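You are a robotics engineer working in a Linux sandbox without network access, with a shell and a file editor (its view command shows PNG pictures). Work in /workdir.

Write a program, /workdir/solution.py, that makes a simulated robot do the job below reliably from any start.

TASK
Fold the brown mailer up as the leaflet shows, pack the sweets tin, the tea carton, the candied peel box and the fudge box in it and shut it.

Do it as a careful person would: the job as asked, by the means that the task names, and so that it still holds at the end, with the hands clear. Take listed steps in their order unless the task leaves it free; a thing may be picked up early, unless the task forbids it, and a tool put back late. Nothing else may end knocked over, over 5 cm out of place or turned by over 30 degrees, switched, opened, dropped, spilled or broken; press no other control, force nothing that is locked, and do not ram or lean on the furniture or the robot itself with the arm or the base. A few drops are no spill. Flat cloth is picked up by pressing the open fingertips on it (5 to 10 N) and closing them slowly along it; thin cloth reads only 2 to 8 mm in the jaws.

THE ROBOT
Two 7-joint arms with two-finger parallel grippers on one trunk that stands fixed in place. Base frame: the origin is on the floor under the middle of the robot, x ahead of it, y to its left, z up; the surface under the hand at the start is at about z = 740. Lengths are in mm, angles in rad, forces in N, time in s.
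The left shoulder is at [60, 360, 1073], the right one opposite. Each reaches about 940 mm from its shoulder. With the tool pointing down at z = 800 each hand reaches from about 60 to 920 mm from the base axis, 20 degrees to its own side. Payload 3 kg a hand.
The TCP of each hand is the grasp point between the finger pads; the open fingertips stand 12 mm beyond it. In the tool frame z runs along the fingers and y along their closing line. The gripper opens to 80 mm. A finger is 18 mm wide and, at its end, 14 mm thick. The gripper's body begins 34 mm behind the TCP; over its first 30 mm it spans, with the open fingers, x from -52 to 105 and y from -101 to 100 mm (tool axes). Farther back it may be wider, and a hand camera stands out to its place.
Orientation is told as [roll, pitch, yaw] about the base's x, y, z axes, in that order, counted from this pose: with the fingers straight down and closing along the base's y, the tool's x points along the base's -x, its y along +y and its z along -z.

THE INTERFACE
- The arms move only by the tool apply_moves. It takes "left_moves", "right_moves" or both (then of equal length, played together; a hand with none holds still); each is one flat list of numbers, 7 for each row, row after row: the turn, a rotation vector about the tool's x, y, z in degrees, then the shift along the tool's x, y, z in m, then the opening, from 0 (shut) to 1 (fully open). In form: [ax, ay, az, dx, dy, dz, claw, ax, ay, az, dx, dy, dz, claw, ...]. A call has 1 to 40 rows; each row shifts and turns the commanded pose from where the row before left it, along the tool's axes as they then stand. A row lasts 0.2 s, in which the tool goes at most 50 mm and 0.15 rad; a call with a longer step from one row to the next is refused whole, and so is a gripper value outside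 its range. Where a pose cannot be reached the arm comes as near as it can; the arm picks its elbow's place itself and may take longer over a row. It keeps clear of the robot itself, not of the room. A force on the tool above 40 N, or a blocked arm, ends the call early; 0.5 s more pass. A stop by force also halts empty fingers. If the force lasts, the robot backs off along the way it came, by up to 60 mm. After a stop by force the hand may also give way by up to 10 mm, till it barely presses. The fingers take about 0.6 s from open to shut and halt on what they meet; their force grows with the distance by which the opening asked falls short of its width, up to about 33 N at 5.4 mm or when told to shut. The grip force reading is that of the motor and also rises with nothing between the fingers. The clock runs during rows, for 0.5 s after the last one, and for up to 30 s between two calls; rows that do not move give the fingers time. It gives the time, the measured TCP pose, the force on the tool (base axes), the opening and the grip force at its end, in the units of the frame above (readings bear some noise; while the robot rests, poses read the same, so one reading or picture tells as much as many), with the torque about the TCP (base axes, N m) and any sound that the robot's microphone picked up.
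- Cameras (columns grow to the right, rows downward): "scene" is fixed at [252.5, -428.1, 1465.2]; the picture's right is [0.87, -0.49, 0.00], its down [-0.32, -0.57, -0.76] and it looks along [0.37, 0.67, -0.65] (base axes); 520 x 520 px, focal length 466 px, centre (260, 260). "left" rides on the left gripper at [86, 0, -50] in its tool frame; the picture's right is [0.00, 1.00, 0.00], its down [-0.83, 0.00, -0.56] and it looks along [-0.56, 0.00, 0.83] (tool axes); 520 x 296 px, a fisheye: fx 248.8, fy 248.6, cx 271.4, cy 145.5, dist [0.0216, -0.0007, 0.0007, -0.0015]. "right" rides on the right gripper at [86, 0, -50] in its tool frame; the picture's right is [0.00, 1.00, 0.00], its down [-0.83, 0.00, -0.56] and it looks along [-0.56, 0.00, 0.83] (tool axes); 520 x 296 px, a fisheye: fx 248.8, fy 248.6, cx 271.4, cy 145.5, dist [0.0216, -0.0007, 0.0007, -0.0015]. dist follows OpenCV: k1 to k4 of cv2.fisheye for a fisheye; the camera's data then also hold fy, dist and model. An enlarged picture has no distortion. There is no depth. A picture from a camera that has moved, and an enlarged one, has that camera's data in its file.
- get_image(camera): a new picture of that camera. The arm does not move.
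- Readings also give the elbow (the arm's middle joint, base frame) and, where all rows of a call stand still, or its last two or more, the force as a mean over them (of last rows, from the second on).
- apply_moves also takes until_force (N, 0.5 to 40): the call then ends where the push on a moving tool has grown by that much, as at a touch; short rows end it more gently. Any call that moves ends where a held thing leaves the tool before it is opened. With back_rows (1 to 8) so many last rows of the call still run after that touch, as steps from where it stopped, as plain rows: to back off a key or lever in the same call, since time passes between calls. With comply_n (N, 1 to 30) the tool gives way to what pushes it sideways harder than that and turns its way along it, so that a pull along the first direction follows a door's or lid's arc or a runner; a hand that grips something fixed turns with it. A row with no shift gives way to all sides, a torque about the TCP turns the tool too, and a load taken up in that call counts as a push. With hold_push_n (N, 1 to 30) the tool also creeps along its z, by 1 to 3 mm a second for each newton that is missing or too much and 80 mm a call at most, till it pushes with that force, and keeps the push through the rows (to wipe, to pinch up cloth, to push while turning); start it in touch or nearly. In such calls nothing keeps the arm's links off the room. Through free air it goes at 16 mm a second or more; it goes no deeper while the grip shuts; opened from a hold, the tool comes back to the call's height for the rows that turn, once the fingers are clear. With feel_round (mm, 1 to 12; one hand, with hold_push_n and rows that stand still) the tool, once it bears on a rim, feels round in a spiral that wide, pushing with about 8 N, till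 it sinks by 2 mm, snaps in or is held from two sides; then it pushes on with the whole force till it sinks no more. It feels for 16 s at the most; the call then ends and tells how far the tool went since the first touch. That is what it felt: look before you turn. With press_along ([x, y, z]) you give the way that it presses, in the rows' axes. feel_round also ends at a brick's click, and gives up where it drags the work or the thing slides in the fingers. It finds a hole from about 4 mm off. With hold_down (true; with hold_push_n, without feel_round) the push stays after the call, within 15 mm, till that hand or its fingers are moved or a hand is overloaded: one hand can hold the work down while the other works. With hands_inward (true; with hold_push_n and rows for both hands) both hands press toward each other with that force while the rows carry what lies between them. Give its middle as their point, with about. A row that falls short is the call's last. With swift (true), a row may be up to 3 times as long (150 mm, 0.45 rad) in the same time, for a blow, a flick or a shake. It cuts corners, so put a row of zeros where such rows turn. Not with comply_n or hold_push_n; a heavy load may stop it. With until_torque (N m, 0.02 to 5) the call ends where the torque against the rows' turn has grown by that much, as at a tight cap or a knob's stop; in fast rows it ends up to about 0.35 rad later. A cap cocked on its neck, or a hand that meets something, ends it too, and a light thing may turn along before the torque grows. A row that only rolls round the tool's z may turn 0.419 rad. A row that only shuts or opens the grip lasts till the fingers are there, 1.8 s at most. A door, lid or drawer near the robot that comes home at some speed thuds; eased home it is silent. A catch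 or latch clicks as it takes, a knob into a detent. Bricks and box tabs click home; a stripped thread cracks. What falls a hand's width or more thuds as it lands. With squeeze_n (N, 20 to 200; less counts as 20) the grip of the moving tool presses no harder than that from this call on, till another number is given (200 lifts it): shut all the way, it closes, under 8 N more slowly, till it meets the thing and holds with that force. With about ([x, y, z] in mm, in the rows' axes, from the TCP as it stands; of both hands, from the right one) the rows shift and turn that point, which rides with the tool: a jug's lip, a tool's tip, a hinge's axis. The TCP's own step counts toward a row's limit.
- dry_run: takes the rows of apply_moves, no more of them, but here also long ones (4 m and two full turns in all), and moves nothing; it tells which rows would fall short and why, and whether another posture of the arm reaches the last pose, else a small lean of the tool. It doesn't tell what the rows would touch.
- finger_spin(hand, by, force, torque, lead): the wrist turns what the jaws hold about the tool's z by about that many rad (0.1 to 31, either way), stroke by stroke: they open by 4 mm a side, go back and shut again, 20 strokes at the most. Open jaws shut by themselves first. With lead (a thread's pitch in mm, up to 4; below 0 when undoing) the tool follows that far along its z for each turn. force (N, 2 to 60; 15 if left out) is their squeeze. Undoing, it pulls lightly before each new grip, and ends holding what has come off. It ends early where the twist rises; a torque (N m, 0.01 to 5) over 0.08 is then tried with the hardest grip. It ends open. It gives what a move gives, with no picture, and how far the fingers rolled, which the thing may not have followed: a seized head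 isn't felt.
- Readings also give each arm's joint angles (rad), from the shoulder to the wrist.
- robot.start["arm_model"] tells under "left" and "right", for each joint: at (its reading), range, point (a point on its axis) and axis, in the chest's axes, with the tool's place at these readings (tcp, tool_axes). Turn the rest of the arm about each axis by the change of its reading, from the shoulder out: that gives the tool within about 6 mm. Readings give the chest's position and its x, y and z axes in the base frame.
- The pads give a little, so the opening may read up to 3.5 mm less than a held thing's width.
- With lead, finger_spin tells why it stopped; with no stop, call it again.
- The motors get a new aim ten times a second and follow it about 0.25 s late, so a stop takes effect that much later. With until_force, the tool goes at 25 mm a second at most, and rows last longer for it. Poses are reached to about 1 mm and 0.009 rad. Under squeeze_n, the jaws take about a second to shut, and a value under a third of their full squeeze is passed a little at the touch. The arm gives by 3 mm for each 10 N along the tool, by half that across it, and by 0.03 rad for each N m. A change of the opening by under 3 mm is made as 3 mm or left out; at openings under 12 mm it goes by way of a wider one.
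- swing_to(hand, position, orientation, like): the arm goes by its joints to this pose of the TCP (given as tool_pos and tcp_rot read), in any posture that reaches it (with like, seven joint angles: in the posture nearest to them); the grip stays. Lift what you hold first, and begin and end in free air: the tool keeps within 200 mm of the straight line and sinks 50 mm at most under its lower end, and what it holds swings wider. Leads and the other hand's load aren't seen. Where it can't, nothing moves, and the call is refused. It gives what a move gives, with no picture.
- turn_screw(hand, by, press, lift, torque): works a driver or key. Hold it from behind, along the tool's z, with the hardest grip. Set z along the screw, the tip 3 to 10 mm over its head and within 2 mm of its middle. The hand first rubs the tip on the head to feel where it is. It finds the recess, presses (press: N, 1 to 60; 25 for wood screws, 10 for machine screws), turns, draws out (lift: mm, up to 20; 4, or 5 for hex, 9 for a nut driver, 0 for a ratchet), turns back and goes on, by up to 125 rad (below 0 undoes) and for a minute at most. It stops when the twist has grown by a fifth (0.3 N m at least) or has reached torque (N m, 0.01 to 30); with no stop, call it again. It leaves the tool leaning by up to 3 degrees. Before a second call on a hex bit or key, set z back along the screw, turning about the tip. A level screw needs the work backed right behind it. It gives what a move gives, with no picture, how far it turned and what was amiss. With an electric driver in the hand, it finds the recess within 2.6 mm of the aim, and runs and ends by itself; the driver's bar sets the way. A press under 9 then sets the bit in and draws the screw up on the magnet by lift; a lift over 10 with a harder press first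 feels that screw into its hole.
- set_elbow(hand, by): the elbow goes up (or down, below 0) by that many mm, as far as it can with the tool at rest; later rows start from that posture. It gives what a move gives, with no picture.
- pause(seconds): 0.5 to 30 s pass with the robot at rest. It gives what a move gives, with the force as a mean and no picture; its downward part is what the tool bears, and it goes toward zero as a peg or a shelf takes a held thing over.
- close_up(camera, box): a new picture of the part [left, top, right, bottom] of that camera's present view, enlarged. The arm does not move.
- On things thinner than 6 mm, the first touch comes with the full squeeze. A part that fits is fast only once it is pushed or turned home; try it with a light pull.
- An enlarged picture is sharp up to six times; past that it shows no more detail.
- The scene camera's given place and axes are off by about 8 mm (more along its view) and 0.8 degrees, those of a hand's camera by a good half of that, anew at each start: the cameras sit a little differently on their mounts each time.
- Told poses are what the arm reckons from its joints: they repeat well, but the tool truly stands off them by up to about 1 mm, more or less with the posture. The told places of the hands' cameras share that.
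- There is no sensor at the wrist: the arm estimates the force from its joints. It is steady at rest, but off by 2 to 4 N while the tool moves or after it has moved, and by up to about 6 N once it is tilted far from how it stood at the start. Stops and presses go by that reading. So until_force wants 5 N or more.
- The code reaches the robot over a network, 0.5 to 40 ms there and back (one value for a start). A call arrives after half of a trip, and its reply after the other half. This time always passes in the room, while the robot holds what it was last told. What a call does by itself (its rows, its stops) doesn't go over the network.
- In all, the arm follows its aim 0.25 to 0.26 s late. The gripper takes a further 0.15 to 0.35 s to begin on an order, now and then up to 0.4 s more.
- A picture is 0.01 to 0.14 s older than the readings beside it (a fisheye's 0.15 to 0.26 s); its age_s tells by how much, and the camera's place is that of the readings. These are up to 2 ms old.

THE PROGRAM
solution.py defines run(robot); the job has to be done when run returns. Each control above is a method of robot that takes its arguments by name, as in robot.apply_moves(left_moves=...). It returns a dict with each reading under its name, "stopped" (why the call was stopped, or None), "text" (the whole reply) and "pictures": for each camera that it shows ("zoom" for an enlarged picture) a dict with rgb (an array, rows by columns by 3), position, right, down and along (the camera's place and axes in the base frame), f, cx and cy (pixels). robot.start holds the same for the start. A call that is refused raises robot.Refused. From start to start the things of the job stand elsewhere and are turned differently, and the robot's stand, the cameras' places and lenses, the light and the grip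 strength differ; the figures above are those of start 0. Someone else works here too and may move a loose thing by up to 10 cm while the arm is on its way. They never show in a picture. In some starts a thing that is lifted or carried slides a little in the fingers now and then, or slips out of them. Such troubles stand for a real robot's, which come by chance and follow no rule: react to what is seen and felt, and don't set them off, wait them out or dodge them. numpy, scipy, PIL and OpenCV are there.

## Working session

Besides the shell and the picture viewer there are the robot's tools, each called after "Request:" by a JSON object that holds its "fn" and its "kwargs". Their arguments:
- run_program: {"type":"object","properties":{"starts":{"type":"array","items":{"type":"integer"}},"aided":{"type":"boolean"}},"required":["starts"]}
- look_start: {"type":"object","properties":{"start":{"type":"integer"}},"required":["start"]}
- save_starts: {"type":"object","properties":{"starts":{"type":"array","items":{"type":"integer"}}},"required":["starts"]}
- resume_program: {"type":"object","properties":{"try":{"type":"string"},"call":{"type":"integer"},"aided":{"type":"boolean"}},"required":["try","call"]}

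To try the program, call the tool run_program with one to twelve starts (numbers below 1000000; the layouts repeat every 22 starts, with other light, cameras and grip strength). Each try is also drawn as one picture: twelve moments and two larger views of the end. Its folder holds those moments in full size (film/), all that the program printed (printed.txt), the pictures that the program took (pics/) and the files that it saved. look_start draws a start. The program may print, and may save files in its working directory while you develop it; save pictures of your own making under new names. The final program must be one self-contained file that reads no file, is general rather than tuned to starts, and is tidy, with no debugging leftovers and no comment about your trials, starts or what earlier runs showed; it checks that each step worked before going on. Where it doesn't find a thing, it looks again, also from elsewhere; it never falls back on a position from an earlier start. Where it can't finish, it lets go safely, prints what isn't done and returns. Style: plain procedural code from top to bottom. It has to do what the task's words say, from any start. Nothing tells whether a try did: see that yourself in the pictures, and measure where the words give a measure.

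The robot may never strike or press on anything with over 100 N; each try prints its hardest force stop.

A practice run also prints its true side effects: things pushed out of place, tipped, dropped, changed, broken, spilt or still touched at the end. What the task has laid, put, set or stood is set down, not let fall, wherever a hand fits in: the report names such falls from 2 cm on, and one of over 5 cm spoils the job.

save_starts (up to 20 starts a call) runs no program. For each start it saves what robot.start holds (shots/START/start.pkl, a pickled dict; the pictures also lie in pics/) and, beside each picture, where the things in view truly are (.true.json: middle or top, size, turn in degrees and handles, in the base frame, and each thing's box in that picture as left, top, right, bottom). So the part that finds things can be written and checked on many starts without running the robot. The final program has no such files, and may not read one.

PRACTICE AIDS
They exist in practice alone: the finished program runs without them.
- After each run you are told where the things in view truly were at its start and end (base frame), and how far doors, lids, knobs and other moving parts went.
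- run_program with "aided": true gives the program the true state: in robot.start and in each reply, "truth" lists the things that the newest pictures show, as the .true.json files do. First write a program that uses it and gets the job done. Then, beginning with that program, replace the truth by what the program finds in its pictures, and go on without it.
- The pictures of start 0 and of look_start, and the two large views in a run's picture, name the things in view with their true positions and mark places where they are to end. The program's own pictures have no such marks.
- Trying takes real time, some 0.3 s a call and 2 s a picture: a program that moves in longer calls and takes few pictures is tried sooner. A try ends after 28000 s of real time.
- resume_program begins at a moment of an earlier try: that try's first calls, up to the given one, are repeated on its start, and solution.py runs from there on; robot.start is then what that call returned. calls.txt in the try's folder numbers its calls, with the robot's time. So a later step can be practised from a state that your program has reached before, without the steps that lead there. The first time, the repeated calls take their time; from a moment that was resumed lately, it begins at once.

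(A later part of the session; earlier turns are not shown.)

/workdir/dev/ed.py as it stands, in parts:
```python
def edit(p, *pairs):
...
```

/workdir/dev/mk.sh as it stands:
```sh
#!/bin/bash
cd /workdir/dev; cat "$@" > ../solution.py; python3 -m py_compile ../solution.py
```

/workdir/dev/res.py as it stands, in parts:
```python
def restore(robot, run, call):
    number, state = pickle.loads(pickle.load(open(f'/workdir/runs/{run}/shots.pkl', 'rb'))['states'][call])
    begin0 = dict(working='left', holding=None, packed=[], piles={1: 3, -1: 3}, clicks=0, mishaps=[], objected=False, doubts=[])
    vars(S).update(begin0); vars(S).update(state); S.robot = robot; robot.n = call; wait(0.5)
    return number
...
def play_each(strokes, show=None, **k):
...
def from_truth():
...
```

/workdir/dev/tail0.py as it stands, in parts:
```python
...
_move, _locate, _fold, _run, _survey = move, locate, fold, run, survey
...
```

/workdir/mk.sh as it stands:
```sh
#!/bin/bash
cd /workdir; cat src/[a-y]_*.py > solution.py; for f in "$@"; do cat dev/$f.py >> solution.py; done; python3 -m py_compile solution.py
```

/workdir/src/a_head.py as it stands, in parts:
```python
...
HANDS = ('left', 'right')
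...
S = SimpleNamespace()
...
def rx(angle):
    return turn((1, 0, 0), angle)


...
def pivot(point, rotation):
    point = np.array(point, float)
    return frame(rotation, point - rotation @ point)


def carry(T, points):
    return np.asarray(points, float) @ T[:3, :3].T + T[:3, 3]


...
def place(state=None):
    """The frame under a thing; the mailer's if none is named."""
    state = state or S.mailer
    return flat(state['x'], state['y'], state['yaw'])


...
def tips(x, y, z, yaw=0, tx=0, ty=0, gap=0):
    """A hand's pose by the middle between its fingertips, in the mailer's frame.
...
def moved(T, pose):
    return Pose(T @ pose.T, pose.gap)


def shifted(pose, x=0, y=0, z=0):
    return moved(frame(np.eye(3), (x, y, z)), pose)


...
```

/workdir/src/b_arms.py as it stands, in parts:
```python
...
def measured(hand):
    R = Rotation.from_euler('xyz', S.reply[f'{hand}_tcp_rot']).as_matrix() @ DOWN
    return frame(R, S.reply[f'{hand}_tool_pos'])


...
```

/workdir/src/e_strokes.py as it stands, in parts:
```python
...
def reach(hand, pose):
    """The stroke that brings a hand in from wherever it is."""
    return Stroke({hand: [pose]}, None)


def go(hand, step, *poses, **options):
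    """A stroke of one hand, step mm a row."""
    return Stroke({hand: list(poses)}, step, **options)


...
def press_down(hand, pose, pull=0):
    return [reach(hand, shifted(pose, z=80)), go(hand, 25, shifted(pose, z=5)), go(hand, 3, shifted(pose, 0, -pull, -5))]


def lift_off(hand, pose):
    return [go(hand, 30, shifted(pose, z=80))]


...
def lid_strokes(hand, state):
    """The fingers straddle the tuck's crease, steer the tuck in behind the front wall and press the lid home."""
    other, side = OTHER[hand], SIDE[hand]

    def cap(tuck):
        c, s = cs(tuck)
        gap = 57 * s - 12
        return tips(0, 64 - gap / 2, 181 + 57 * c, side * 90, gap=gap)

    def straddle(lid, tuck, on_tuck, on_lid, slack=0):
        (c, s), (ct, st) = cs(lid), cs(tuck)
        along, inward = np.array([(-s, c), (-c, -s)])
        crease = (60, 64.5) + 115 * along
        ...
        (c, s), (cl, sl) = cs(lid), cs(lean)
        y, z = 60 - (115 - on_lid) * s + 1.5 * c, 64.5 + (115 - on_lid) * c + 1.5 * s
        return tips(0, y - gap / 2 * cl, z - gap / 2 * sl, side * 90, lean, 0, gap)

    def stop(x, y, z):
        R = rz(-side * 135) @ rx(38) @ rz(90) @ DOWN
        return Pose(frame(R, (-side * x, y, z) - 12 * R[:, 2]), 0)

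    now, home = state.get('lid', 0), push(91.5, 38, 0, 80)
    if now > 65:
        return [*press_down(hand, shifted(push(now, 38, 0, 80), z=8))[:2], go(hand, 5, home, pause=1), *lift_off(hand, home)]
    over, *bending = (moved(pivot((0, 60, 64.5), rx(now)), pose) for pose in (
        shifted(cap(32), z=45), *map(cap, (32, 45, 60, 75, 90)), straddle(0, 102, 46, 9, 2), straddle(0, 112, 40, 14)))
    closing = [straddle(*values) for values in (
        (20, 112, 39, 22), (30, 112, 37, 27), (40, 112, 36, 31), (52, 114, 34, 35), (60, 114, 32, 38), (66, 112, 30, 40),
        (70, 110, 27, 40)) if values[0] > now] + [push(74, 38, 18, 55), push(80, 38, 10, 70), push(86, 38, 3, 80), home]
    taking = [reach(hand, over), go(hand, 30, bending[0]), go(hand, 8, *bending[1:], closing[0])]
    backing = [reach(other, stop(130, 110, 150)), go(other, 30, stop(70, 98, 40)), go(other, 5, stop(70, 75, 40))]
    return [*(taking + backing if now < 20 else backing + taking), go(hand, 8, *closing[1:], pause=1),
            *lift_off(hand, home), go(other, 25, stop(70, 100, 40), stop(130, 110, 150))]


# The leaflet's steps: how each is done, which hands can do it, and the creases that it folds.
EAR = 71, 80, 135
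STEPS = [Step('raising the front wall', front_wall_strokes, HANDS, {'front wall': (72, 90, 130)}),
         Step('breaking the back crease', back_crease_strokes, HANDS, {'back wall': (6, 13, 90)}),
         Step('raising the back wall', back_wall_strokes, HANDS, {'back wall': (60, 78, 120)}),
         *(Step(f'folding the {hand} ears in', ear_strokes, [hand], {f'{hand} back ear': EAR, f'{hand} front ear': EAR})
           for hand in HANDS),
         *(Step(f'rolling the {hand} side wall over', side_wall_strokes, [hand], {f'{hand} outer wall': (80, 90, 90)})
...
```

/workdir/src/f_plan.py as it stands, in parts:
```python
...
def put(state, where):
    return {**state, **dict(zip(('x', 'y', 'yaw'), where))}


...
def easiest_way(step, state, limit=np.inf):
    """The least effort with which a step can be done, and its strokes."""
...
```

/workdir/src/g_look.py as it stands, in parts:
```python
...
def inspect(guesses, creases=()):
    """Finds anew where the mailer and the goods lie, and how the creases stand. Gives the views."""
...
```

Request:
{"fn": "resume_program", "kwargs": {"try": "102_start25", "call": 396, "aided": true}}

```text
start 25: the program ran to its end; ended at 718 s after 99 calls; force stops 0; side effects: none; picture: runs/103_start25/film.png
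truly, at the start (base frame, mm): brown mailer middle [482.0, 257.0, 741.0], turned -78.0 degrees; sweets tin middle [398.0, 614.0, 750.0], turned 36.0 degrees; brown mailer inside top [486.0, 258.0, 743.0], turned -78.0 degrees; tea carton middle [526.0, 606.0, 750.0], turned -81.0 degrees; candied peel box middle [635.0, 611.0, 749.0], turned 126.0 degrees; fudge box middle [610.0, 477.0, 750.0], turned 104.0 degrees; brown mailer left inner wall middle [441.0, 446.0, 741.0], turned to 0.0 degrees (shut 90.0, open 0.0); brown mailer left wall top middle [448.0, 413.0, 741.0], turned to 0.0 degrees (shut 90.0, open 0.0); brown mailer left outer wall middle [456.0, 379.0, 741.0], turned to -0.0 degrees (shut 90.0, open 0.0); brown mailer left front ear middle [370.0, 351.0, 741.0], turned to -0.0 degrees (shut 90.0, open 0.0); holder side middle [421.0, -85.0, 766.0], turned -90.0 degrees; holder side middle [375.0, -85.0, 766.0], turned -90.0 degrees; brown mailer left back ear middle [545.0, 389.0, 741.0], turned to 0.0 degrees (shut 90.0, open 0.0); brown mailer right front ear middle [420.0, 124.0, 741.0], turned to -0.0 degrees (shut 90.0, open 0.0); holder side middle [467.0, -85.0, 766.0], turned -90.0 degrees; brown mailer right inner wall middle [524.0, 67.0, 741.0], turned to 0.0 degrees (shut 90.0, open 0.0)
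truly, at the end (base frame, mm): brown mailer middle [507.0, 241.0, 741.0], turned -97.0 degrees; candied peel box middle [504.0, 205.0, 772.0], turned -8.0 degrees; fudge box middle [503.0, 206.0, 753.0], turned 170.0 degrees; brown mailer lid middle [507.0, 241.0, 803.0], turned to 90.8 degrees (shut 90.0, open 0.0); brown mailer tuck flap middle [451.0, 248.0, 773.0], turned to 88.8 degrees (shut 90.0, open 0.0); brown mailer front wall middle [448.0, 248.0, 773.0], turned to 89.2 degrees (shut 90.0, open 0.0); brown mailer right wall top middle [495.0, 151.0, 805.0], turned to 80.8 degrees (shut 90.0, open 0.0); brown mailer left wall top middle [518.0, 330.0, 805.0], turned to 79.4 degrees (shut 90.0, open 0.0); brown mailer right lid wing middle [497.0, 162.0, 779.0], turned to 95.8 degrees (shut 90.0, open 0.0); brown mailer left lid wing middle [517.0, 320.0, 779.0], turned to 95.8 degrees (shut 90.0, open 0.0); brown mailer right inner wall middle [496.0, 155.0, 775.0], turned to 98.5 degrees (shut 90.0, open 0.0); brown mailer left inner wall middle [518.0, 326.0, 775.0], turned to 99.8 degrees (shut 90.0, open 0.0); brown mailer right outer wall middle [495.0, 148.0, 773.0], turned to 89.6 degrees (shut 90.0, open 0.0); brown mailer back wall middle [565.0, 233.0, 773.0], turned to 91.1 degrees (shut 90.0, open 0.0); brown mailer left outer wall middle [519.0, 333.0, 773.0], turned to 89.7 degrees (shut 90.0, open 0.0); napkin middle [672.0, -58.0, 757.0], its own corners [[685.0, -76.0, 740.0], [713.0, -153.0, 768.0], [567.0, -158.0, 741.0], [589.0, 19.0, 741.0]], 32% lying open
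truly, parts that move: brown mailer left inner wall turns from 90 (shut) to 0 (open) degrees: 0 at the start, 0 to 109.7 on the way, 99.8 at the end; brown mailer left wall top turns from 90 (shut) to 0 (open) degrees: 0 at the start, -0.4 to 98 on the way, 79.4 at the end; brown mailer left outer wall turns from 90 (shut) to 0 (open) degrees: -0 at the start, -0 to 90.4 on the way, 89.7 at the end; brown mailer left front ear turns from 90 (shut) to 0 (open) degrees: -0 at the start, -35.5 to 144.1 on the way, 89.5 at the end; brown mailer left back ear turns from 90 (shut) to 0 (open) degrees: 0 at the start, -5.7 to 134.8 on the way, 89.5 at the end; brown mailer right front ear turns from 90 (shut) to 0 (open) degrees: -0 at the start, -35.5 to 139.7 on the way, 89.5 at the end; brown mailer right inner wall turns from 90 (shut) to 0 (open) degrees: 0 at the start, -0.2 to 108.2 on the way, 98.5 at the end; brown mailer front wall turns from 90 (shut) to 0 (open) degrees: 0 at the start, 0 to 148.8 on the way, 89.2 at the end
w=97 lw=97 M(-1.5,-4.9,0.1) 
[3 414] l[ 0 38 209] F[1 1 2] o37.6 | r[220 -67 230] F[-1 -1 0] o79.6 | t=58 l=2 rw=97 lw=97 fw=90 M(-1.5,-4.9,0.1) 
[4 418] l[ 0 36 196] F[0 0 4] o42.8 | r[219 -67 230] F[-1 0 0] o79.6 | t=73 l=2 rw=97 lw=97 fw=90 M(-1.5,-4.9,0.1) 
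[5 422] l[ 0 36 181] F[ 0 -1 4] o45.8 | r[220 -67 230] F[-1 -1 0] o79.6 | t=89 l=2 rw=97 lw=97 fw=90 M(-1.5,-4.9,0.1) 
[6 426] l[ 0 34 171] F[1 0 4] o48.9 | r[220 -67 230] F[-1 -1 0] o79.6 | t=102 l=4 rw=97 lw=97 fw=90 M(-1.5,-4.9,0.1) 
[7 430] l[ 0 37 166] F[ 0 -1 4] o39.1 | r[220 -67 230] F[-1 -1 0] o79.6 | t=113 rw=97 lw=97 fw=90 M(-1.5,-4.9,0.1) 
[8 434] l[ 0 11 152] F[-1 2 4] o39.4 | r[219 -67 230] F[-1 -1 0] o79.6 | t=116 l=14 rw=96 lw=96 fw=90 M(-1.5,-4.9,0.1) 
[9 439] l[ 0 10 151] F[-1 0 4] o39.4 | r[130 110 150] F[-1 -2 0] o0.0 | t=116 l=14 rw=96 lw=96 fw=90 M(-1.5,-4.9,0.1) 
[10 443] l[ 0 10 151] F[-1 0 5] o39.4 | r[70 98 40] F[0 0 1] o0.0 | t=116 l=14 rw=96 lw=96 fw=90 M(-1.5,-4.9,0.1) 
[11 447] l[ 0 10 151] F[-1 1 4] o39.4 | r[70 75 41] F[0 0 0] o0.0 | t=116 l=15 rw=96 lw=96 fw=90 M(-1.5,-4.9,0.1) 
[12 451] l[ 0 -2 141] F[0 1 6] o39.8 | r[70 75 40] F[-1 0 0] o0.0 | t=117 l=24 rw=96 lw=96 fw=90 M(-1.5,-4.9,0.1) 
[13 455] l[ 0 -13 127] F[0 2 5] o39.9 | r[70 75 40] F[0 0 0] o0.0 | t=118 l=35 rw=96 lw=96 fw=90 M(-1.5,-4.9,0.1) 
[14 459] l[ 0 -21 110] F[-1 0 4] o39.8 | r[70 75 40] F[0 0 0] o0.0 | t=122 l=47 rw=96 lw=96 fw=90 M(-1.5,-4.9,0.1) 
[15 463] l[ 0 -26 99] F[ 0 -2 7] o39.8 | r[70 74 40] F[ 0 0 -1] o0.0 | t=122 l=56 fw=90 rw=96 lw=96 M(-1.5,-4.9,0.1) 
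[16 467] l[ 0 -28 89] F[ 0 -1 4] o43.0 | r[70 75 40] F[0 0 0] o0.0 | t=116 l=64 fw=90 rw=96 lw=96 M(-1.9,-1.9,0.1) 
[17 471] l[ 0 -30 85] F[-1 -1 4] o43.2 | r[70 75 40] F[-1 0 0] o0.0 | t=114 l=67 fw=90 rw=96 lw=96 M(-2.0,-0.9,0.1) 
[18 475] l[ 0 -40 79] F[0 1 2] o55.5 | r[70 75 40] F[0 0 1] o0.0 | t=103 l=71 fw=89 rw=96 lw=96 M(-1.5,-4.9,0.1) 
[19 479] l[ -1 -50 73] F[-1 2 2] o70.0 | r[70 75 40] F[0 0 0] o0.0 | t=100 l=78 fw=89 rw=96 lw=96 M(-2.0,-8.9,0.1) 
[20 483] l[ 0 -57 70] F[0 2 3] o80.0 | r[70 75 40] F[0 0 0] o0.0 | t=95 fw=89 l=84 rw=96 lw=96 M(-2.0,-8.9,0.1) 
[21 487] l[ 0 -57 64] F[-1 0 5] o79.6 | r[70 74 40] F[-1 0 0] o0.0 | t=89 fw=89 l=91 rw=96 lw=96 M(-2.0,-8.9,0.1) 
[22 491] l[ 0 -57 144] F[0 0 0] o79.8 | r[70 75 40] F[-1 0 1] o0.0 | rw=96 l=91 t=89 fw=89 lw=96 M(-2.0,-8.9,0.1) 
[23 495] l[ 0 -57 144] F[0 0 1] o79.8 | r[129 109 150] F[ 0 -2 1] o0.0 | l=91 t=89 fw=89 rw=96 lw=96 M(-2.0,-8.9,0.1) 
real 129 cpu 3 clock 718.2
```

```bash
cd /workdir; cat runs/103*/printed.txt; cat /tmp/fake.txt
```

```text
[0 402] r[220 -67 230] F[-2 -1 0] o79.6 | t=48 rw=97 lw=97 M(-1.5,-4.9,0.1) 
[1 406] l[ 0 47 229] F[-2 0 2] o18.6 | r[220 -67 230] F[-1 -1 0] o79.6 | t=48 rw=97 lw=97 M(-1.5,-4.9,0.1) 
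[2 410] l[ 0 42 221] F[-1 1 1] o28.6 | r[220 -67 230] F[-1 -1 0] o79.6 | t=48 rw=97 lw=97 M(-1.5,-4.9,0.1) 
[3 414] l[ 0 38 209] F[1 1 2] o37.6 | r[220 -67 230] F[-1 -1 0] o79.6 | t=58 l=2 rw=97 lw=97 fw=90 M(-1.5,-4.9,0.1) 
[4 418] l[ 0 36 196] F[0 0 4] o42.8 | r[219 -67 230] F[-1 0 0] o79.6 | t=73 l=2 rw=97 lw=97 fw=90 M(-1.5,-4.9,0.1) 
[5 422] l[ 0 36 181] F[ 0 -1 4] o45.8 | r[220 -67 230] F[-1 -1 0] o79.6 | t=89 l=2 rw=97 lw=97 fw=90 M(-1.5,-4.9,0.1) 
[6 426] l[ 0 34 171] F[1 0 4] o48.9 | r[220 -67 230] F[-1 -1 0] o79.6 | t=102 l=4 rw=97 lw=97 fw=90 M(-1.5,-4.9,0.1) 
[7 430] l[ 0 37 166] F[ 0 -1 4] o39.1 | r[220 -67 230] F[-1 -1 0] o79.6 | t=113 rw=97 lw=97 fw=90 M(-1.5,-4.9,0.1) 
[8 434] l[ 0 11 152] F[-1 2 4] o39.4 | r[219 -67 230] F[-1 -1 0] o79.6 | t=116 l=14 rw=96 lw=96 fw=90 M(-1.5,-4.9,0.1) 
[9 439] l[ 0 10 151] F[-1 0 4] o39.4 | r[130 110 150] F[-1 -2 0] o0.0 | t=116 l=14 rw=96 lw=96 fw=90 M(-1.5,-4.9,0.1) 
[10 443] l[ 0 10 151] F[-1 0 5] o39.4 | r[70 98 40] F[0 0 1] o0.0 | t=116 l=14 rw=96 lw=96 fw=90 M(-1.5,-4.9,0.1) 
[11 447] l[ 0 10 151] F[-1 1 4] o39.4 | r[70 75 41] F[0 0 0] o0.0 | t=116 l=15 rw=96 lw=96 fw=90 M(-1.5,-4.9,0.1) 
[12 451] l[ 0 -2 141] F[0 1 6] o39.8 | r[70 75 40] F[-1 0 0] o0.0 | t=117 l=24 rw=96 lw=96 fw=90 M(-1.5,-4.9,0.1) 
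[13 455] l[ 0 -13 127] F[0 2 5] o39.9 | r[70 75 40] F[0 0 0] o0.0 | t=118 l=35 rw=96 lw=96 fw=90 M(-1.5,-4.9,0.1) 
[14 459] l[ 0 -21 110] F[-1 0 4] o39.8 | r[70 75 40] F[0 0 0] o0.0 | t=122 l=47 rw=96 lw=96 fw=90 M(-1.5,-4.9,0.1) 
[15 463] l[ 0 -26 99] F[ 0 -2 7] o39.8 | r[70 74 40] F[ 0 0 -1] o0.0 | t=122 l=56 fw=90 rw=96 lw=96 M(-1.5,-4.9,0.1) 
[16 467] l[ 0 -28 89] F[ 0 -1 4] o43.0 | r[70 75 40] F[0 0 0] o0.0 | t=116 l=64 fw=90 rw=96 lw=96 M(-1.9,-1.9,0.1) 
[17 471] l[ 0 -30 85] F[-1 -1 4] o43.2 | r[70 75 40] F[-1 0 0] o0.0 | t=114 l=67 fw=90 rw=96 lw=96 M(-2.0,-0.9,0.1) 
[18 475] l[ 0 -40 79] F[0 1 2] o55.5 | r[70 75 40] F[0 0 1] o0.0 | t=103 l=71 fw=89 rw=96 lw=96 M(-1.5,-4.9,0.1) 
[19 479] l[ -1 -50 73] F[-1 2 2] o70.0 | r[70 75 40] F[0 0 0] o0.0 | t=100 l=78 fw=89 rw=96 lw=96 M(-2.0,-8.9,0.1) 
[20 483] l[ 0 -57 70] F[0 2 3] o80.0 | r[70 75 40] F[0 0 0] o0.0 | t=95 fw=89 l=84 rw=96 lw=96 M(-2.0,-8.9,0.1) 
[21 487] l[ 0 -57 64] F[-1 0 5] o79.6 | r[70 74 40] F[-1 0 0] o0.0 | t=89 fw=89 l=91 rw=96 lw=96 M(-2.0,-8.9,0.1) 
[22 491] l[ 0 -57 144] F[0 0 0] o79.8 | r[70 75 40] F[-1 0 1] o0.0 | rw=96 l=91 t=89 fw=89 lw=96 M(-2.0,-8.9,0.1) 
[23 495] l[ 0 -57 144] F[0 0 1] o79.8 | r[129 109 150] F[ 0 -2 1] o0.0 | l=91 t=89 fw=89 rw=96 lw=96 M(-2.0,-8.9,0.1) 
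real 129 cpu 3 clock 718.2
START 16[590, -348, -165][590, -348, -165] 0:[523, -268, -134]arms=21; 1:[523, -308, -62]; 2:[523, -268, -118]; 3:; 4:[583, -228, -110]; 5:; 6:; 7: put can l draw fud r [743, -369] put fud r draw swe r [721, -437] put swe r draw tea r [749, 0] put tea lwall=0 tall=-11; 8:[583, -288, -86]wall=24; 9:[503, -328, -78]tall=9; 10:[483, -288, -134]; 11:[523, -328, -62]; calls 465 clock 851 cpu 77
START 0 0:[407, 96, -90]arms=10; 1:arms=26; 2:; 3:[507, 96, -106]; 4:arms=24; 5:; 6:; 7: put fud l put tea l put swe l put can lwall=13; 8:wall=20; 9:; 10:; 11:arms=26 wall=24 tall=28; calls 323 clock 601 cpu 33
START 13[442, 171, -153] 0:[382, 163, -131][312, 188, -90]arms=19; 1:arms=8; 2:; 3:[512, 148, -98]; 4:arms=25; 5:; 6:tall=25; 7: put can l put fud l put swe l draw tea l [554, 459] put tea lwall=29; 8:[472, 108, -82]wall=20; 9:; 10:; 11:tall=16; calls 379 clock 692 cpu 41
```

```bash
cd /workdir; cat dev/p13.py; python3 dev/p13.py 102_start25 100_start22 100_start24 100_start27 102_start28 102_start34 102_start38
```

```text
import sys; a=sys.argv[1:]; sys.argv=sys.argv[:1]
exec(open('/workdir/dev/p8.py').read().split('if args:')[0])
def along(hand,path):
    q=ranked_postures(hand,path,None,False)[0]; out=[]; j=q[1]
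    for pose in path:
        (j,),shape,_=follow(hand,j[None],place()@pose.T,6); m,r=whole_arm(hand,shape,pose.gap); out.append((m[0],r))
    return q[0],out
for run in a:
    d=load_run(run); reset(d['start']); k=max(d['states']); state_at(d,k); S.reply=d['start']; S.gap={h:80 for h in HANDS}
    S.mailer=d['shots'][[i for i,s in enumerate(d['shots']) if s['n']>k][0]]['mailer']
    for hand in HANDS:
        st=lid_strokes(hand,S.mailer); L=legs(st); (h1,p1),(h2,p2)=L.values()
        if h1!=hand: h1,p1,h2,p2=h2,p2,h1,p1
        c1,A=along(h1,p1); c2,B=along(h2,p2); b,rb=B[2]
        g=[]
        for p,ra in A:
            dd=np.linalg.norm(p[:,None]-b,axis=2)-ra[:,None]-rb; g.append((round(dd.min()),*map(int,np.unravel_index(dd.argmin(),dd.shape))))
        print(run,hand,round(c1,1),round(c2,1),[x[0] for x in g],min(g))
102_start25 left 0.3 0.0 [64, 44, 44, 44, 44, 43, 39, 37, 43, 48, 59, 75, 74, 72, 71, 71, 66, 60, 57, 68] (37, 26, 7)
102_start25 right 0.0 0.0 [-14, -26, -24, -27, -32, -31, -28, -26, -2, 7, 21, 40, 48, 54, 57, 58, 50, 36, 30, 19] (-32, 27, 6)
100_start22 left 0.2 0.0 [48, 27, 27, 28, 29, 23, 18, 16, 29, 37, 50, 70, 74, 72, 71, 71, 66, 60, 57, 61] (16, 26, 7)
100_start22 right 0.0 0.0 [-17, -24, -25, -23, -29, -31, -28, -26, -8, 2, 16, 34, 41, 46, 48, 49, 43, 27, 22, 13] (-31, 27, 6)
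100_start24 left 0.0 0.0 [32, 19, 20, 21, 19, 11, 6, 4, 24, 33, 49, 64, 73, 72, 71, 71, 66, 60, 57, 59] (4, 26, 7)
100_start24 right 0.0 0.0 [22, 17, 19, 20, 17, 9, 4, 1, 23, 34, 48, 63, 72, 72, 71, 71, 66, 60, 57, 54] (1, 27, 7)
100_start27 left 0.2 0.0 [47, 26, 26, 27, 28, 23, 19, 17, 30, 37, 50, 70, 74, 72, 71, 71, 66, 60, 57, 61] (17, 26, 7)
100_start27 right 0.0 0.0 [-14, -11, -11, -18, -22, -21, -18, -15, 1, 16, 30, 55, 66, 72, 71, 71, 59, 44, 39, 28] (-22, 27, 6)
102_start28 left 0.0 0.0 [44, 25, 26, 27, 26, 18, 14, 11, 25, 34, 49, 66, 74, 72, 71, 71, 66, 60, 57, 60] (11, 26, 7)
102_start28 right 0.0 0.0 [14, 20, 16, 11, 9, 9, 6, 4, 19, 29, 44, 62, 71, 72, 71, 71, 66, 60, 57, 45] (4, 27, 7)Traceback (most recent call last):
  File "/workdir/dev/p13.py", line 14, in <module>
    c1,A=along(h1,p1); c2,B=along(h2,p2); b,rb=B[2]
         ~~~~~^^^^^^^
  File "/workdir/dev/p13.py", line 4, in along
    q=ranked_postures(hand,path,None,False)[0]; out=[]; j=q[1]
      ~~~~~~~~~~~~~~~~~~~~~~~~~~~~~~~~~~~~~^^^
IndexError: list index out of range
```

```bash
cd /workdir; cp -r src src_102; cat > /tmp/e.py <<'E'
import sys; sys.path.insert(0,'dev'); from ed import edit
edit('src/e_strokes.py',(("    def stop(x, y, z):","    now, home = state.get('lid'"),""),
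(("    taking = [reach(hand, over)","\n\n# The leaflet's steps"),"""    hold = tips(-side * 95, 0, 65, -side * 90, 0, -side * 36, 70)
    return [*press_down(other, hold), reach(hand, over), go(hand, 30, bending[0]),
            go(hand, 8, *bending[1:], *closing, pause=1), *lift_off(hand, home), *lift_off(other, hold)]
"""),
('''press the lid home."""''','''press the lid home.

    The other hand bears on the top edge of a side wall meanwhile, so that the box stays in place.
    """'''))
E
python3 /tmp/e.py; sed -i 's/b,rb=B\[2\]/b,rb=B[2]/' dev/p13.py; python3 dev/p13.py 102_start25 100_start22 100_start24 100_start27 102_start28 2>&1 | cut -c1-200
cat > dev/s_lid.py <<'E'

def single(strokes):
    out = []
    for s_ in strokes:
        (hand, path), = s_.paths.items()
        out += [s_] if not s_.step or s_.step > 8 else [s_._replace(paths={hand: [p]}, pause=0) for p in path]
    return out
def main(robot):
    if robot.start['clock'] < 1: return _run(robot)
    restore(robot, '102_start25', 396)
    S.aim = {h: measured(h) for h in HANDS}; S.gap = dict(left=80, right=80)
    DX, DY, PRE = 0, 0, 45
    if PRE:
        P = [moved(pivot((0, 60, 64.5), rx(a)), tips(0, 76, 160, -90)) for a in range(0, PRE + 1, 5)]
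        play_each([reach('left', shifted(P[0], 0, 10, 90)), go('left', 30, shifted(P[0], 0, 10), *P, pause=2), go('left', 30, *P[::-1], shifted(P[0], 0, 10, 90))], show=[])
        inspect([S.mailer], STEPS[11].creases)
    from_truth()
    S.mailer = put(S.mailer, (*carry(place(), (DX, DY, 0))[:2], S.mailer['yaw']))
    try: play_each(single(easiest_way(STEPS[11], S.mailer)[1]), only=['wing', 'lid', 'tuck'], cams=['scene', 'right'])
    except Trouble as t: print(t)
E
./mk.sh tail0 res s_lid
```

```text
102_start25 left 0.3 0.0 [113, 101, 94, 83, 71, 58, 52, 47, 34, 30, 30, 30, 31, 37, 39, 41, 27, 17, 10, 54] (10, 7, 7)
102_start25 right 0.0 0.0 [35, 25, 23, 24, 22, 18, 16, 15, 18, 16, 19, 30, 39, 45, 47, 51, 51, 49, 47, 19] (15, 26, 7)
100_start22 left 0.2 0.6 [134, 103, 98, 90, 82, 74, 70, 68, 63, 56, 50, 47, 46, 47, 47, 51, 51, 49, 47, 65] (46, 25, 25)
100_start22 right 0.0 0.0 [42, 31, 29, 27, 21, 17, 16, 15, 20, 17, 19, 28, 36, 42, 45, 49, 49, 46, 44, 17] (15, 26, 7)
100_start24 left 0.0 0.0 [49, 40, 36, 29, 23, 19, 17, 17, 21, 20, 19, 26, 34, 39, 42, 46, 46, 46, 41, 17] (17, 26, 7)
100_start24 right 0.0 0.0 [46, 36, 34, 28, 22, 18, 16, 16, 22, 19, 19, 27, 35, 40, 43, 47, 47, 48, 42, 17] (16, 26, 7)
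100_start27 left 0.2 0.0 [43, 33, 31, 28, 22, 17, 16, 13, 19, 17, 19, 29, 37, 43, 46, 50, 50, 41, 32, 18] (13, 7, 7)
100_start27 right 0.0 0.0 [43, 33, 31, 28, 22, 18, 16, 15, 19, 17, 19, 29, 38, 44, 46, 51, 50, 49, 46, 18] (15, 26, 7)
102_start28 left 0.0 0.0 [51, 42, 37, 31, 25, 21, 19, 19, 19, 25, 22, 26, 32, 37, 40, 44, 45, 44, 40, 18] (18, 26, 7)
102_start28 right 0.0 0.0 [43, 35, 33, 27, 22, 18, 16, 16, 21, 20, 19, 26, 34, 39, 42, 46, 46, 46, 41, 17] (16, 26, 7)
```

Request:
{"fn": "resume_program", "kwargs": {"try": "102_start25", "call": 396, "aided": true}}

```text
start 25: the program ran to its end; ended at 742 s after 92 calls; force stops 0; side effects: none; picture: runs/104_start25/film.png
truly, at the start (base frame, mm): brown mailer middle [482.0, 257.0, 741.0], turned -78.0 degrees; sweets tin middle [398.0, 614.0, 750.0], turned 36.0 degrees; brown mailer inside top [486.0, 258.0, 743.0], turned -78.0 degrees; tea carton middle [526.0, 606.0, 750.0], turned -81.0 degrees; candied peel box middle [635.0, 611.0, 749.0], turned 126.0 degrees; fudge box middle [610.0, 477.0, 750.0], turned 104.0 degrees; brown mailer left inner wall middle [441.0, 446.0, 741.0], turned to 0.0 degrees (shut 90.0, open 0.0); brown mailer left wall top middle [448.0, 413.0, 741.0], turned to 0.0 degrees (shut 90.0, open 0.0); brown mailer left outer wall middle [456.0, 379.0, 741.0], turned to -0.0 degrees (shut 90.0, open 0.0); brown mailer left front ear middle [370.0, 351.0, 741.0], turned to -0.0 degrees (shut 90.0, open 0.0); holder side middle [421.0, -85.0, 766.0], turned -90.0 degrees; holder side middle [375.0, -85.0, 766.0], turned -90.0 degrees; brown mailer left back ear middle [545.0, 389.0, 741.0], turned to 0.0 degrees (shut 90.0, open 0.0); brown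 mailer right front ear middle [420.0, 124.0, 741.0], turned to -0.0 degrees (shut 90.0, open 0.0); holder side middle [467.0, -85.0, 766.0], turned -90.0 degrees; brown mailer right inner wall middle [524.0, 67.0, 741.0], turned to 0.0 degrees (shut 90.0, open 0.0)
truly, at the end (base frame, mm): brown mailer middle [514.0, 240.0, 741.0], turned -97.0 degrees; sweets tin middle [515.0, 271.0, 773.0], turned -8.0 degrees; candied peel box middle [512.0, 204.0, 772.0], turned -7.0 degrees; fudge box middle [511.0, 206.0, 753.0], turned 171.0 degrees; brown mailer right wall top middle [503.0, 151.0, 805.0], turned to 80.8 degrees (shut 90.0, open 0.0); brown mailer lid middle [514.0, 240.0, 803.0], turned to 90.3 degrees (shut 90.0, open 0.0); brown mailer right lid wing middle [505.0, 161.0, 780.0], turned to 96.9 degrees (shut 90.0, open 0.0); brown mailer right inner wall middle [503.0, 154.0, 775.0], turned to 98.4 degrees (shut 90.0, open 0.0); brown mailer right outer wall middle [503.0, 147.0, 773.0], turned to 89.6 degrees (shut 90.0, open 0.0); brown mailer tuck flap middle [458.0, 247.0, 774.0], turned to 89.3 degrees (shut 90.0, open 0.0); brown mailer front wall middle [455.0, 247.0, 773.0], turned to 89.3 degrees (shut 90.0, open 0.0); brown mailer left wall top middle [525.0, 330.0, 805.0], turned to 79.5 degrees (shut 90.0, open 0.0); brown mailer left lid wing middle [524.0, 319.0, 780.0], turned to 96.5 degrees (shut 90.0, open 0.0); brown mailer left inner wall middle [524.0, 326.0, 775.0], turned to 99.7 degrees (shut 90.0, open 0.0); brown mailer left outer wall middle [525.0, 333.0, 773.0], turned to 89.7 degrees (shut 90.0, open 0.0); brown mailer back wall middle [572.0, 233.0, 773.0], turned to 91.0 degrees (shut 90.0, open 0.0)
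truly, parts that move: brown mailer left inner wall turns from 90 (shut) to 0 (open) degrees: 0 at the start, 0 to 99.8 on the way, 99.7 at the end; brown mailer left wall top turns from 90 (shut) to 0 (open) degrees: 0 at the start, 0 to 79.5 on the way, 79.5 at the end; brown mailer left outer wall turns from 90 (shut) to 0 (open) degrees: -0 at the start, -0 to 89.7 on the way, 89.7 at the end; brown mailer left front ear turns from 90 (shut) to 0 (open) degrees: -0 at the start, -0 to 89.5 on the way, 89.5 at the end; brown mailer left back ear turns from 90 (shut) to 0 (open) degrees: 0 at the start, 0 to 0 on the way, 0 at the end; brown mailer right front ear turns from 90 (shut) to 0 (open) degrees: -0 at the start, -0 to 89.5 on the way, 89.5 at the end; brown mailer right inner wall turns from 90 (shut) to 0 (open) degrees: 0 at the start, 0 to 98.5 on the way, 98.4 at the end; brown mailer left lid wing turns from 90 (shut) to 0 (open) degrees: 96.6 at the start, 96.5 to 96.6 on the way, 96.5 at the end
| r[94 0 70] F[-1 -1 2] o69.6 | rw=97 l=18 t=48 lw=97 M(0.0,0.0,0.0) 
[2 424] l[-218 -50 230] F[-1 0 0] o80.0 | r[94 0 65] F[ 0 -2 12] o69.5 | rw=97 l=18 t=48 lw=97 M(0.0,0.0,0.0) 
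[3 428] r[95 0 65] F[ 0 -2 12] o69.5 | rw=97 t=48 l=18 lw=97 M(-0.1,1.0,0.0) 
[4 431] l[ 0 3 220] F[-2 -1 2] o18.6 | r[95 0 65] F[ 0 -2 13] o69.5 | t=48 rw=97 l=18 lw=97 M(-0.1,1.0,0.0) 
[5 434] l[ 0 1 210] F[0 0 2] o28.6 | r[95 0 65] F[ 0 -2 12] o69.5 | t=48 rw=97 l=18 lw=97 M(-0.1,1.0,0.0) 
[6 437] l[ 0 -1 198] F[ 0 -1 3] o37.6 | r[95 0 65] F[ 0 -2 12] o69.6 | t=58 rw=97 l=19 lw=97 M(-0.1,1.0,0.0) 
[7 440] l[ 0 2 184] F[-2 -1 4] o42.9 | r[95 0 65] F[ 0 -2 12] o69.6 | t=74 rw=97 l=19 lw=97 M(-0.1,1.0,0.0) 
[8 443] l[ 0 5 170] F[ 0 -2 2] o46.0 | r[95 0 65] F[ 0 -2 12] o69.6 | t=88 rw=97 l=20 lw=97 M(-0.1,1.0,0.0) 
[9 446] l[ 0 6 160] F[-1 -2 3] o49.4 | r[95 0 65] F[ 0 -2 12] o69.6 | t=98 rw=97 l=22 lw=97 M(-0.1,1.0,0.0) 
[10 449] l[ 0 11 156] F[-2 -4 2] o39.6 | r[95 1 65] F[ 0 -2 12] o69.5 | t=109 rw=97 l=21 lw=97 M(-0.1,1.0,0.0) 
[11 452] l[ 0 9 151] F[-1 -2 4] o40.0 | r[95 1 65] F[ 0 -2 12] o69.5 | t=108 rw=97 l=22 lw=97 M(-0.1,1.0,0.0) 
[12 455] l[ 0 -3 140] F[ 1 -1 3] o39.3 | r[95 1 65] F[ 0 -2 11] o69.5 | t=109 rw=97 l=32 lw=97 M(-0.1,1.0,0.0) 
[13 458] l[ 0 -13 128] F[-1 -1 5] o40.0 | r[95 1 65] F[ 0 -1 12] o69.5 | t=109 rw=97 l=40 lw=97 M(-0.1,1.0,0.0) 
[14 461] l[ 0 -22 110] F[ 1 -2 6] o39.9 | r[95 1 65] F[ 0 -1 11] o69.5 | t=111 rw=97 l=52 lw=97 M(-0.1,1.0,0.0) 
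[15 464] l[ 0 -26 99] F[-1 -5 6] o40.0 | r[95 0 65] F[ 0 -2 10] o69.5 | t=112 rw=97 l=60 lw=97 M(-0.1,1.0,0.0) 
[16 467] l[ 0 -28 90] F[ 0 -2 4] o40.6 | r[95 0 65] F[ 1 -1 10] o69.5 | t=111 rw=97 l=66 lw=97 M(-0.1,1.0,0.0) 
[17 470] l[ 0 -31 84] F[ 0 -2 3] o43.9 | r[95 0 65] F[ 1 -1 10] o69.5 | rw=97 t=104 l=70 lw=97 M(-0.1,1.0,0.0) 
[18 473] l[ 0 -38 79] F[-1 3 3] o55.4 | r[95 1 65] F[ 1 -1 10] o69.5 | t=102 rw=97 l=72 lw=97 M(-0.1,1.0,0.0) 
[19 476] l[ 0 -50 73] F[0 1 2] o70.3 | r[95 1 65] F[ 2 0 10] o69.5 | t=99 rw=97 l=79 lw=97 M(-0.1,1.0,0.0) 
[20 479] l[ 0 -57 70] F[0 0 0] o80.0 | r[95 1 65] F[ 1 -1 10] o69.5 | rw=97 t=94 l=85 lw=96 M(-0.1,1.0,0.0) 
[21 482] l[ 0 -57 65] F[-1 -1 1] o80.0 | r[95 1 65] F[ 1 -1 10] o69.5 | rw=97 t=89 l=90 lw=96 M(-0.1,1.0,0.0) 
[22 485] l[ 0 -58 144] F[ 0 0 -2] o80.0 | r[95 1 65] F[ 1 -1 10] o69.6 | rw=97 l=90 t=89 lw=96 M(-0.1,1.0,0.0) 
[23 488] l[ 0 -57 144] F[-1 0 -1] o80.0 | r[ 96 0 144] F[ 0 -1 2] o69.6 | l=90 rw=97 t=89 lw=96 M(-0.1,1.0,0.0) 
real 163 cpu 4 clock 741.7
```

```bash
cd /workdir; ls; wc src/*.py; cat mk.sh; ls dev
```

```text
__pycache__
dev
mk.sh
pics
runs
shots
solution.py
src
src_102
start0
  249  1338  9289 src/a_head.py
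  304  1882 14595 src/b_arms.py
  242  1624 12579 src/c_see.py
  154  1010  7870 src/d_room.py
  426  3054 21650 src/e_strokes.py
  291  2003 14982 src/f_plan.py
   82   529  3935 src/g_look.py
  239  1493 11513 src/h_pack.py
   50   229  1999 src/y_main.py
 2037 13162 98412 total
#!/bin/bash
cd /workdir; cat src/[a-y]_*.py > solution.py; for f in "$@"; do cat dev/$f.py >> solution.py; done; python3 -m py_compile solution.py
aid.py
arm.py
col.py
common.py
e1.py
e10.py
e11.py
e12.py
e13.py
e14.py
e15.py
e16.py
e17.py
e18.py
e2.py
e3.py
e4.py
e5.py
e6.py
e7.py
e8.py
e9.py
ed.py
f1.py
f10.py
f11.py
f12.py
f2.py
f3.py
f4.py
f5.py
f6.py
f7.py
f8.py
f9.py
fake.py
g1.py
g2.py
g3.py
g4.py
geo.py
items.py
jl.py
k1.py
k2.py
kin.py
lay.py
lg.py
lib0.py
m1.py
m2.py
m3.py
mk.sh
ops.py
ops2.py
ops3.py
ops4.py
p1.py
p10.py
p11.py
p12.py
p13.py
p2.py
p3.py
p4.py
p5.py
p6.py
p7.py
p8.py
p9.py
pv.py
q1.py
q2.py
q3.py
q4.py
q5.py
q6.py
q7.py
rect.py
res.py
s1.py
s2.py
s3.py
s_ear.py
s_lid.py
s_probe.py
s_unc.py
sv.py
t0.py
tail0.py
top.py
top2.py
v1.py
v10.py
v11.py
v12.py
v2.py
v3.py
v4.py
v5.py
v6.py
v7.py
v8.py
v9.py
w1.py
w2.py
w3.py
w4.py
w5.py
wall.py
```

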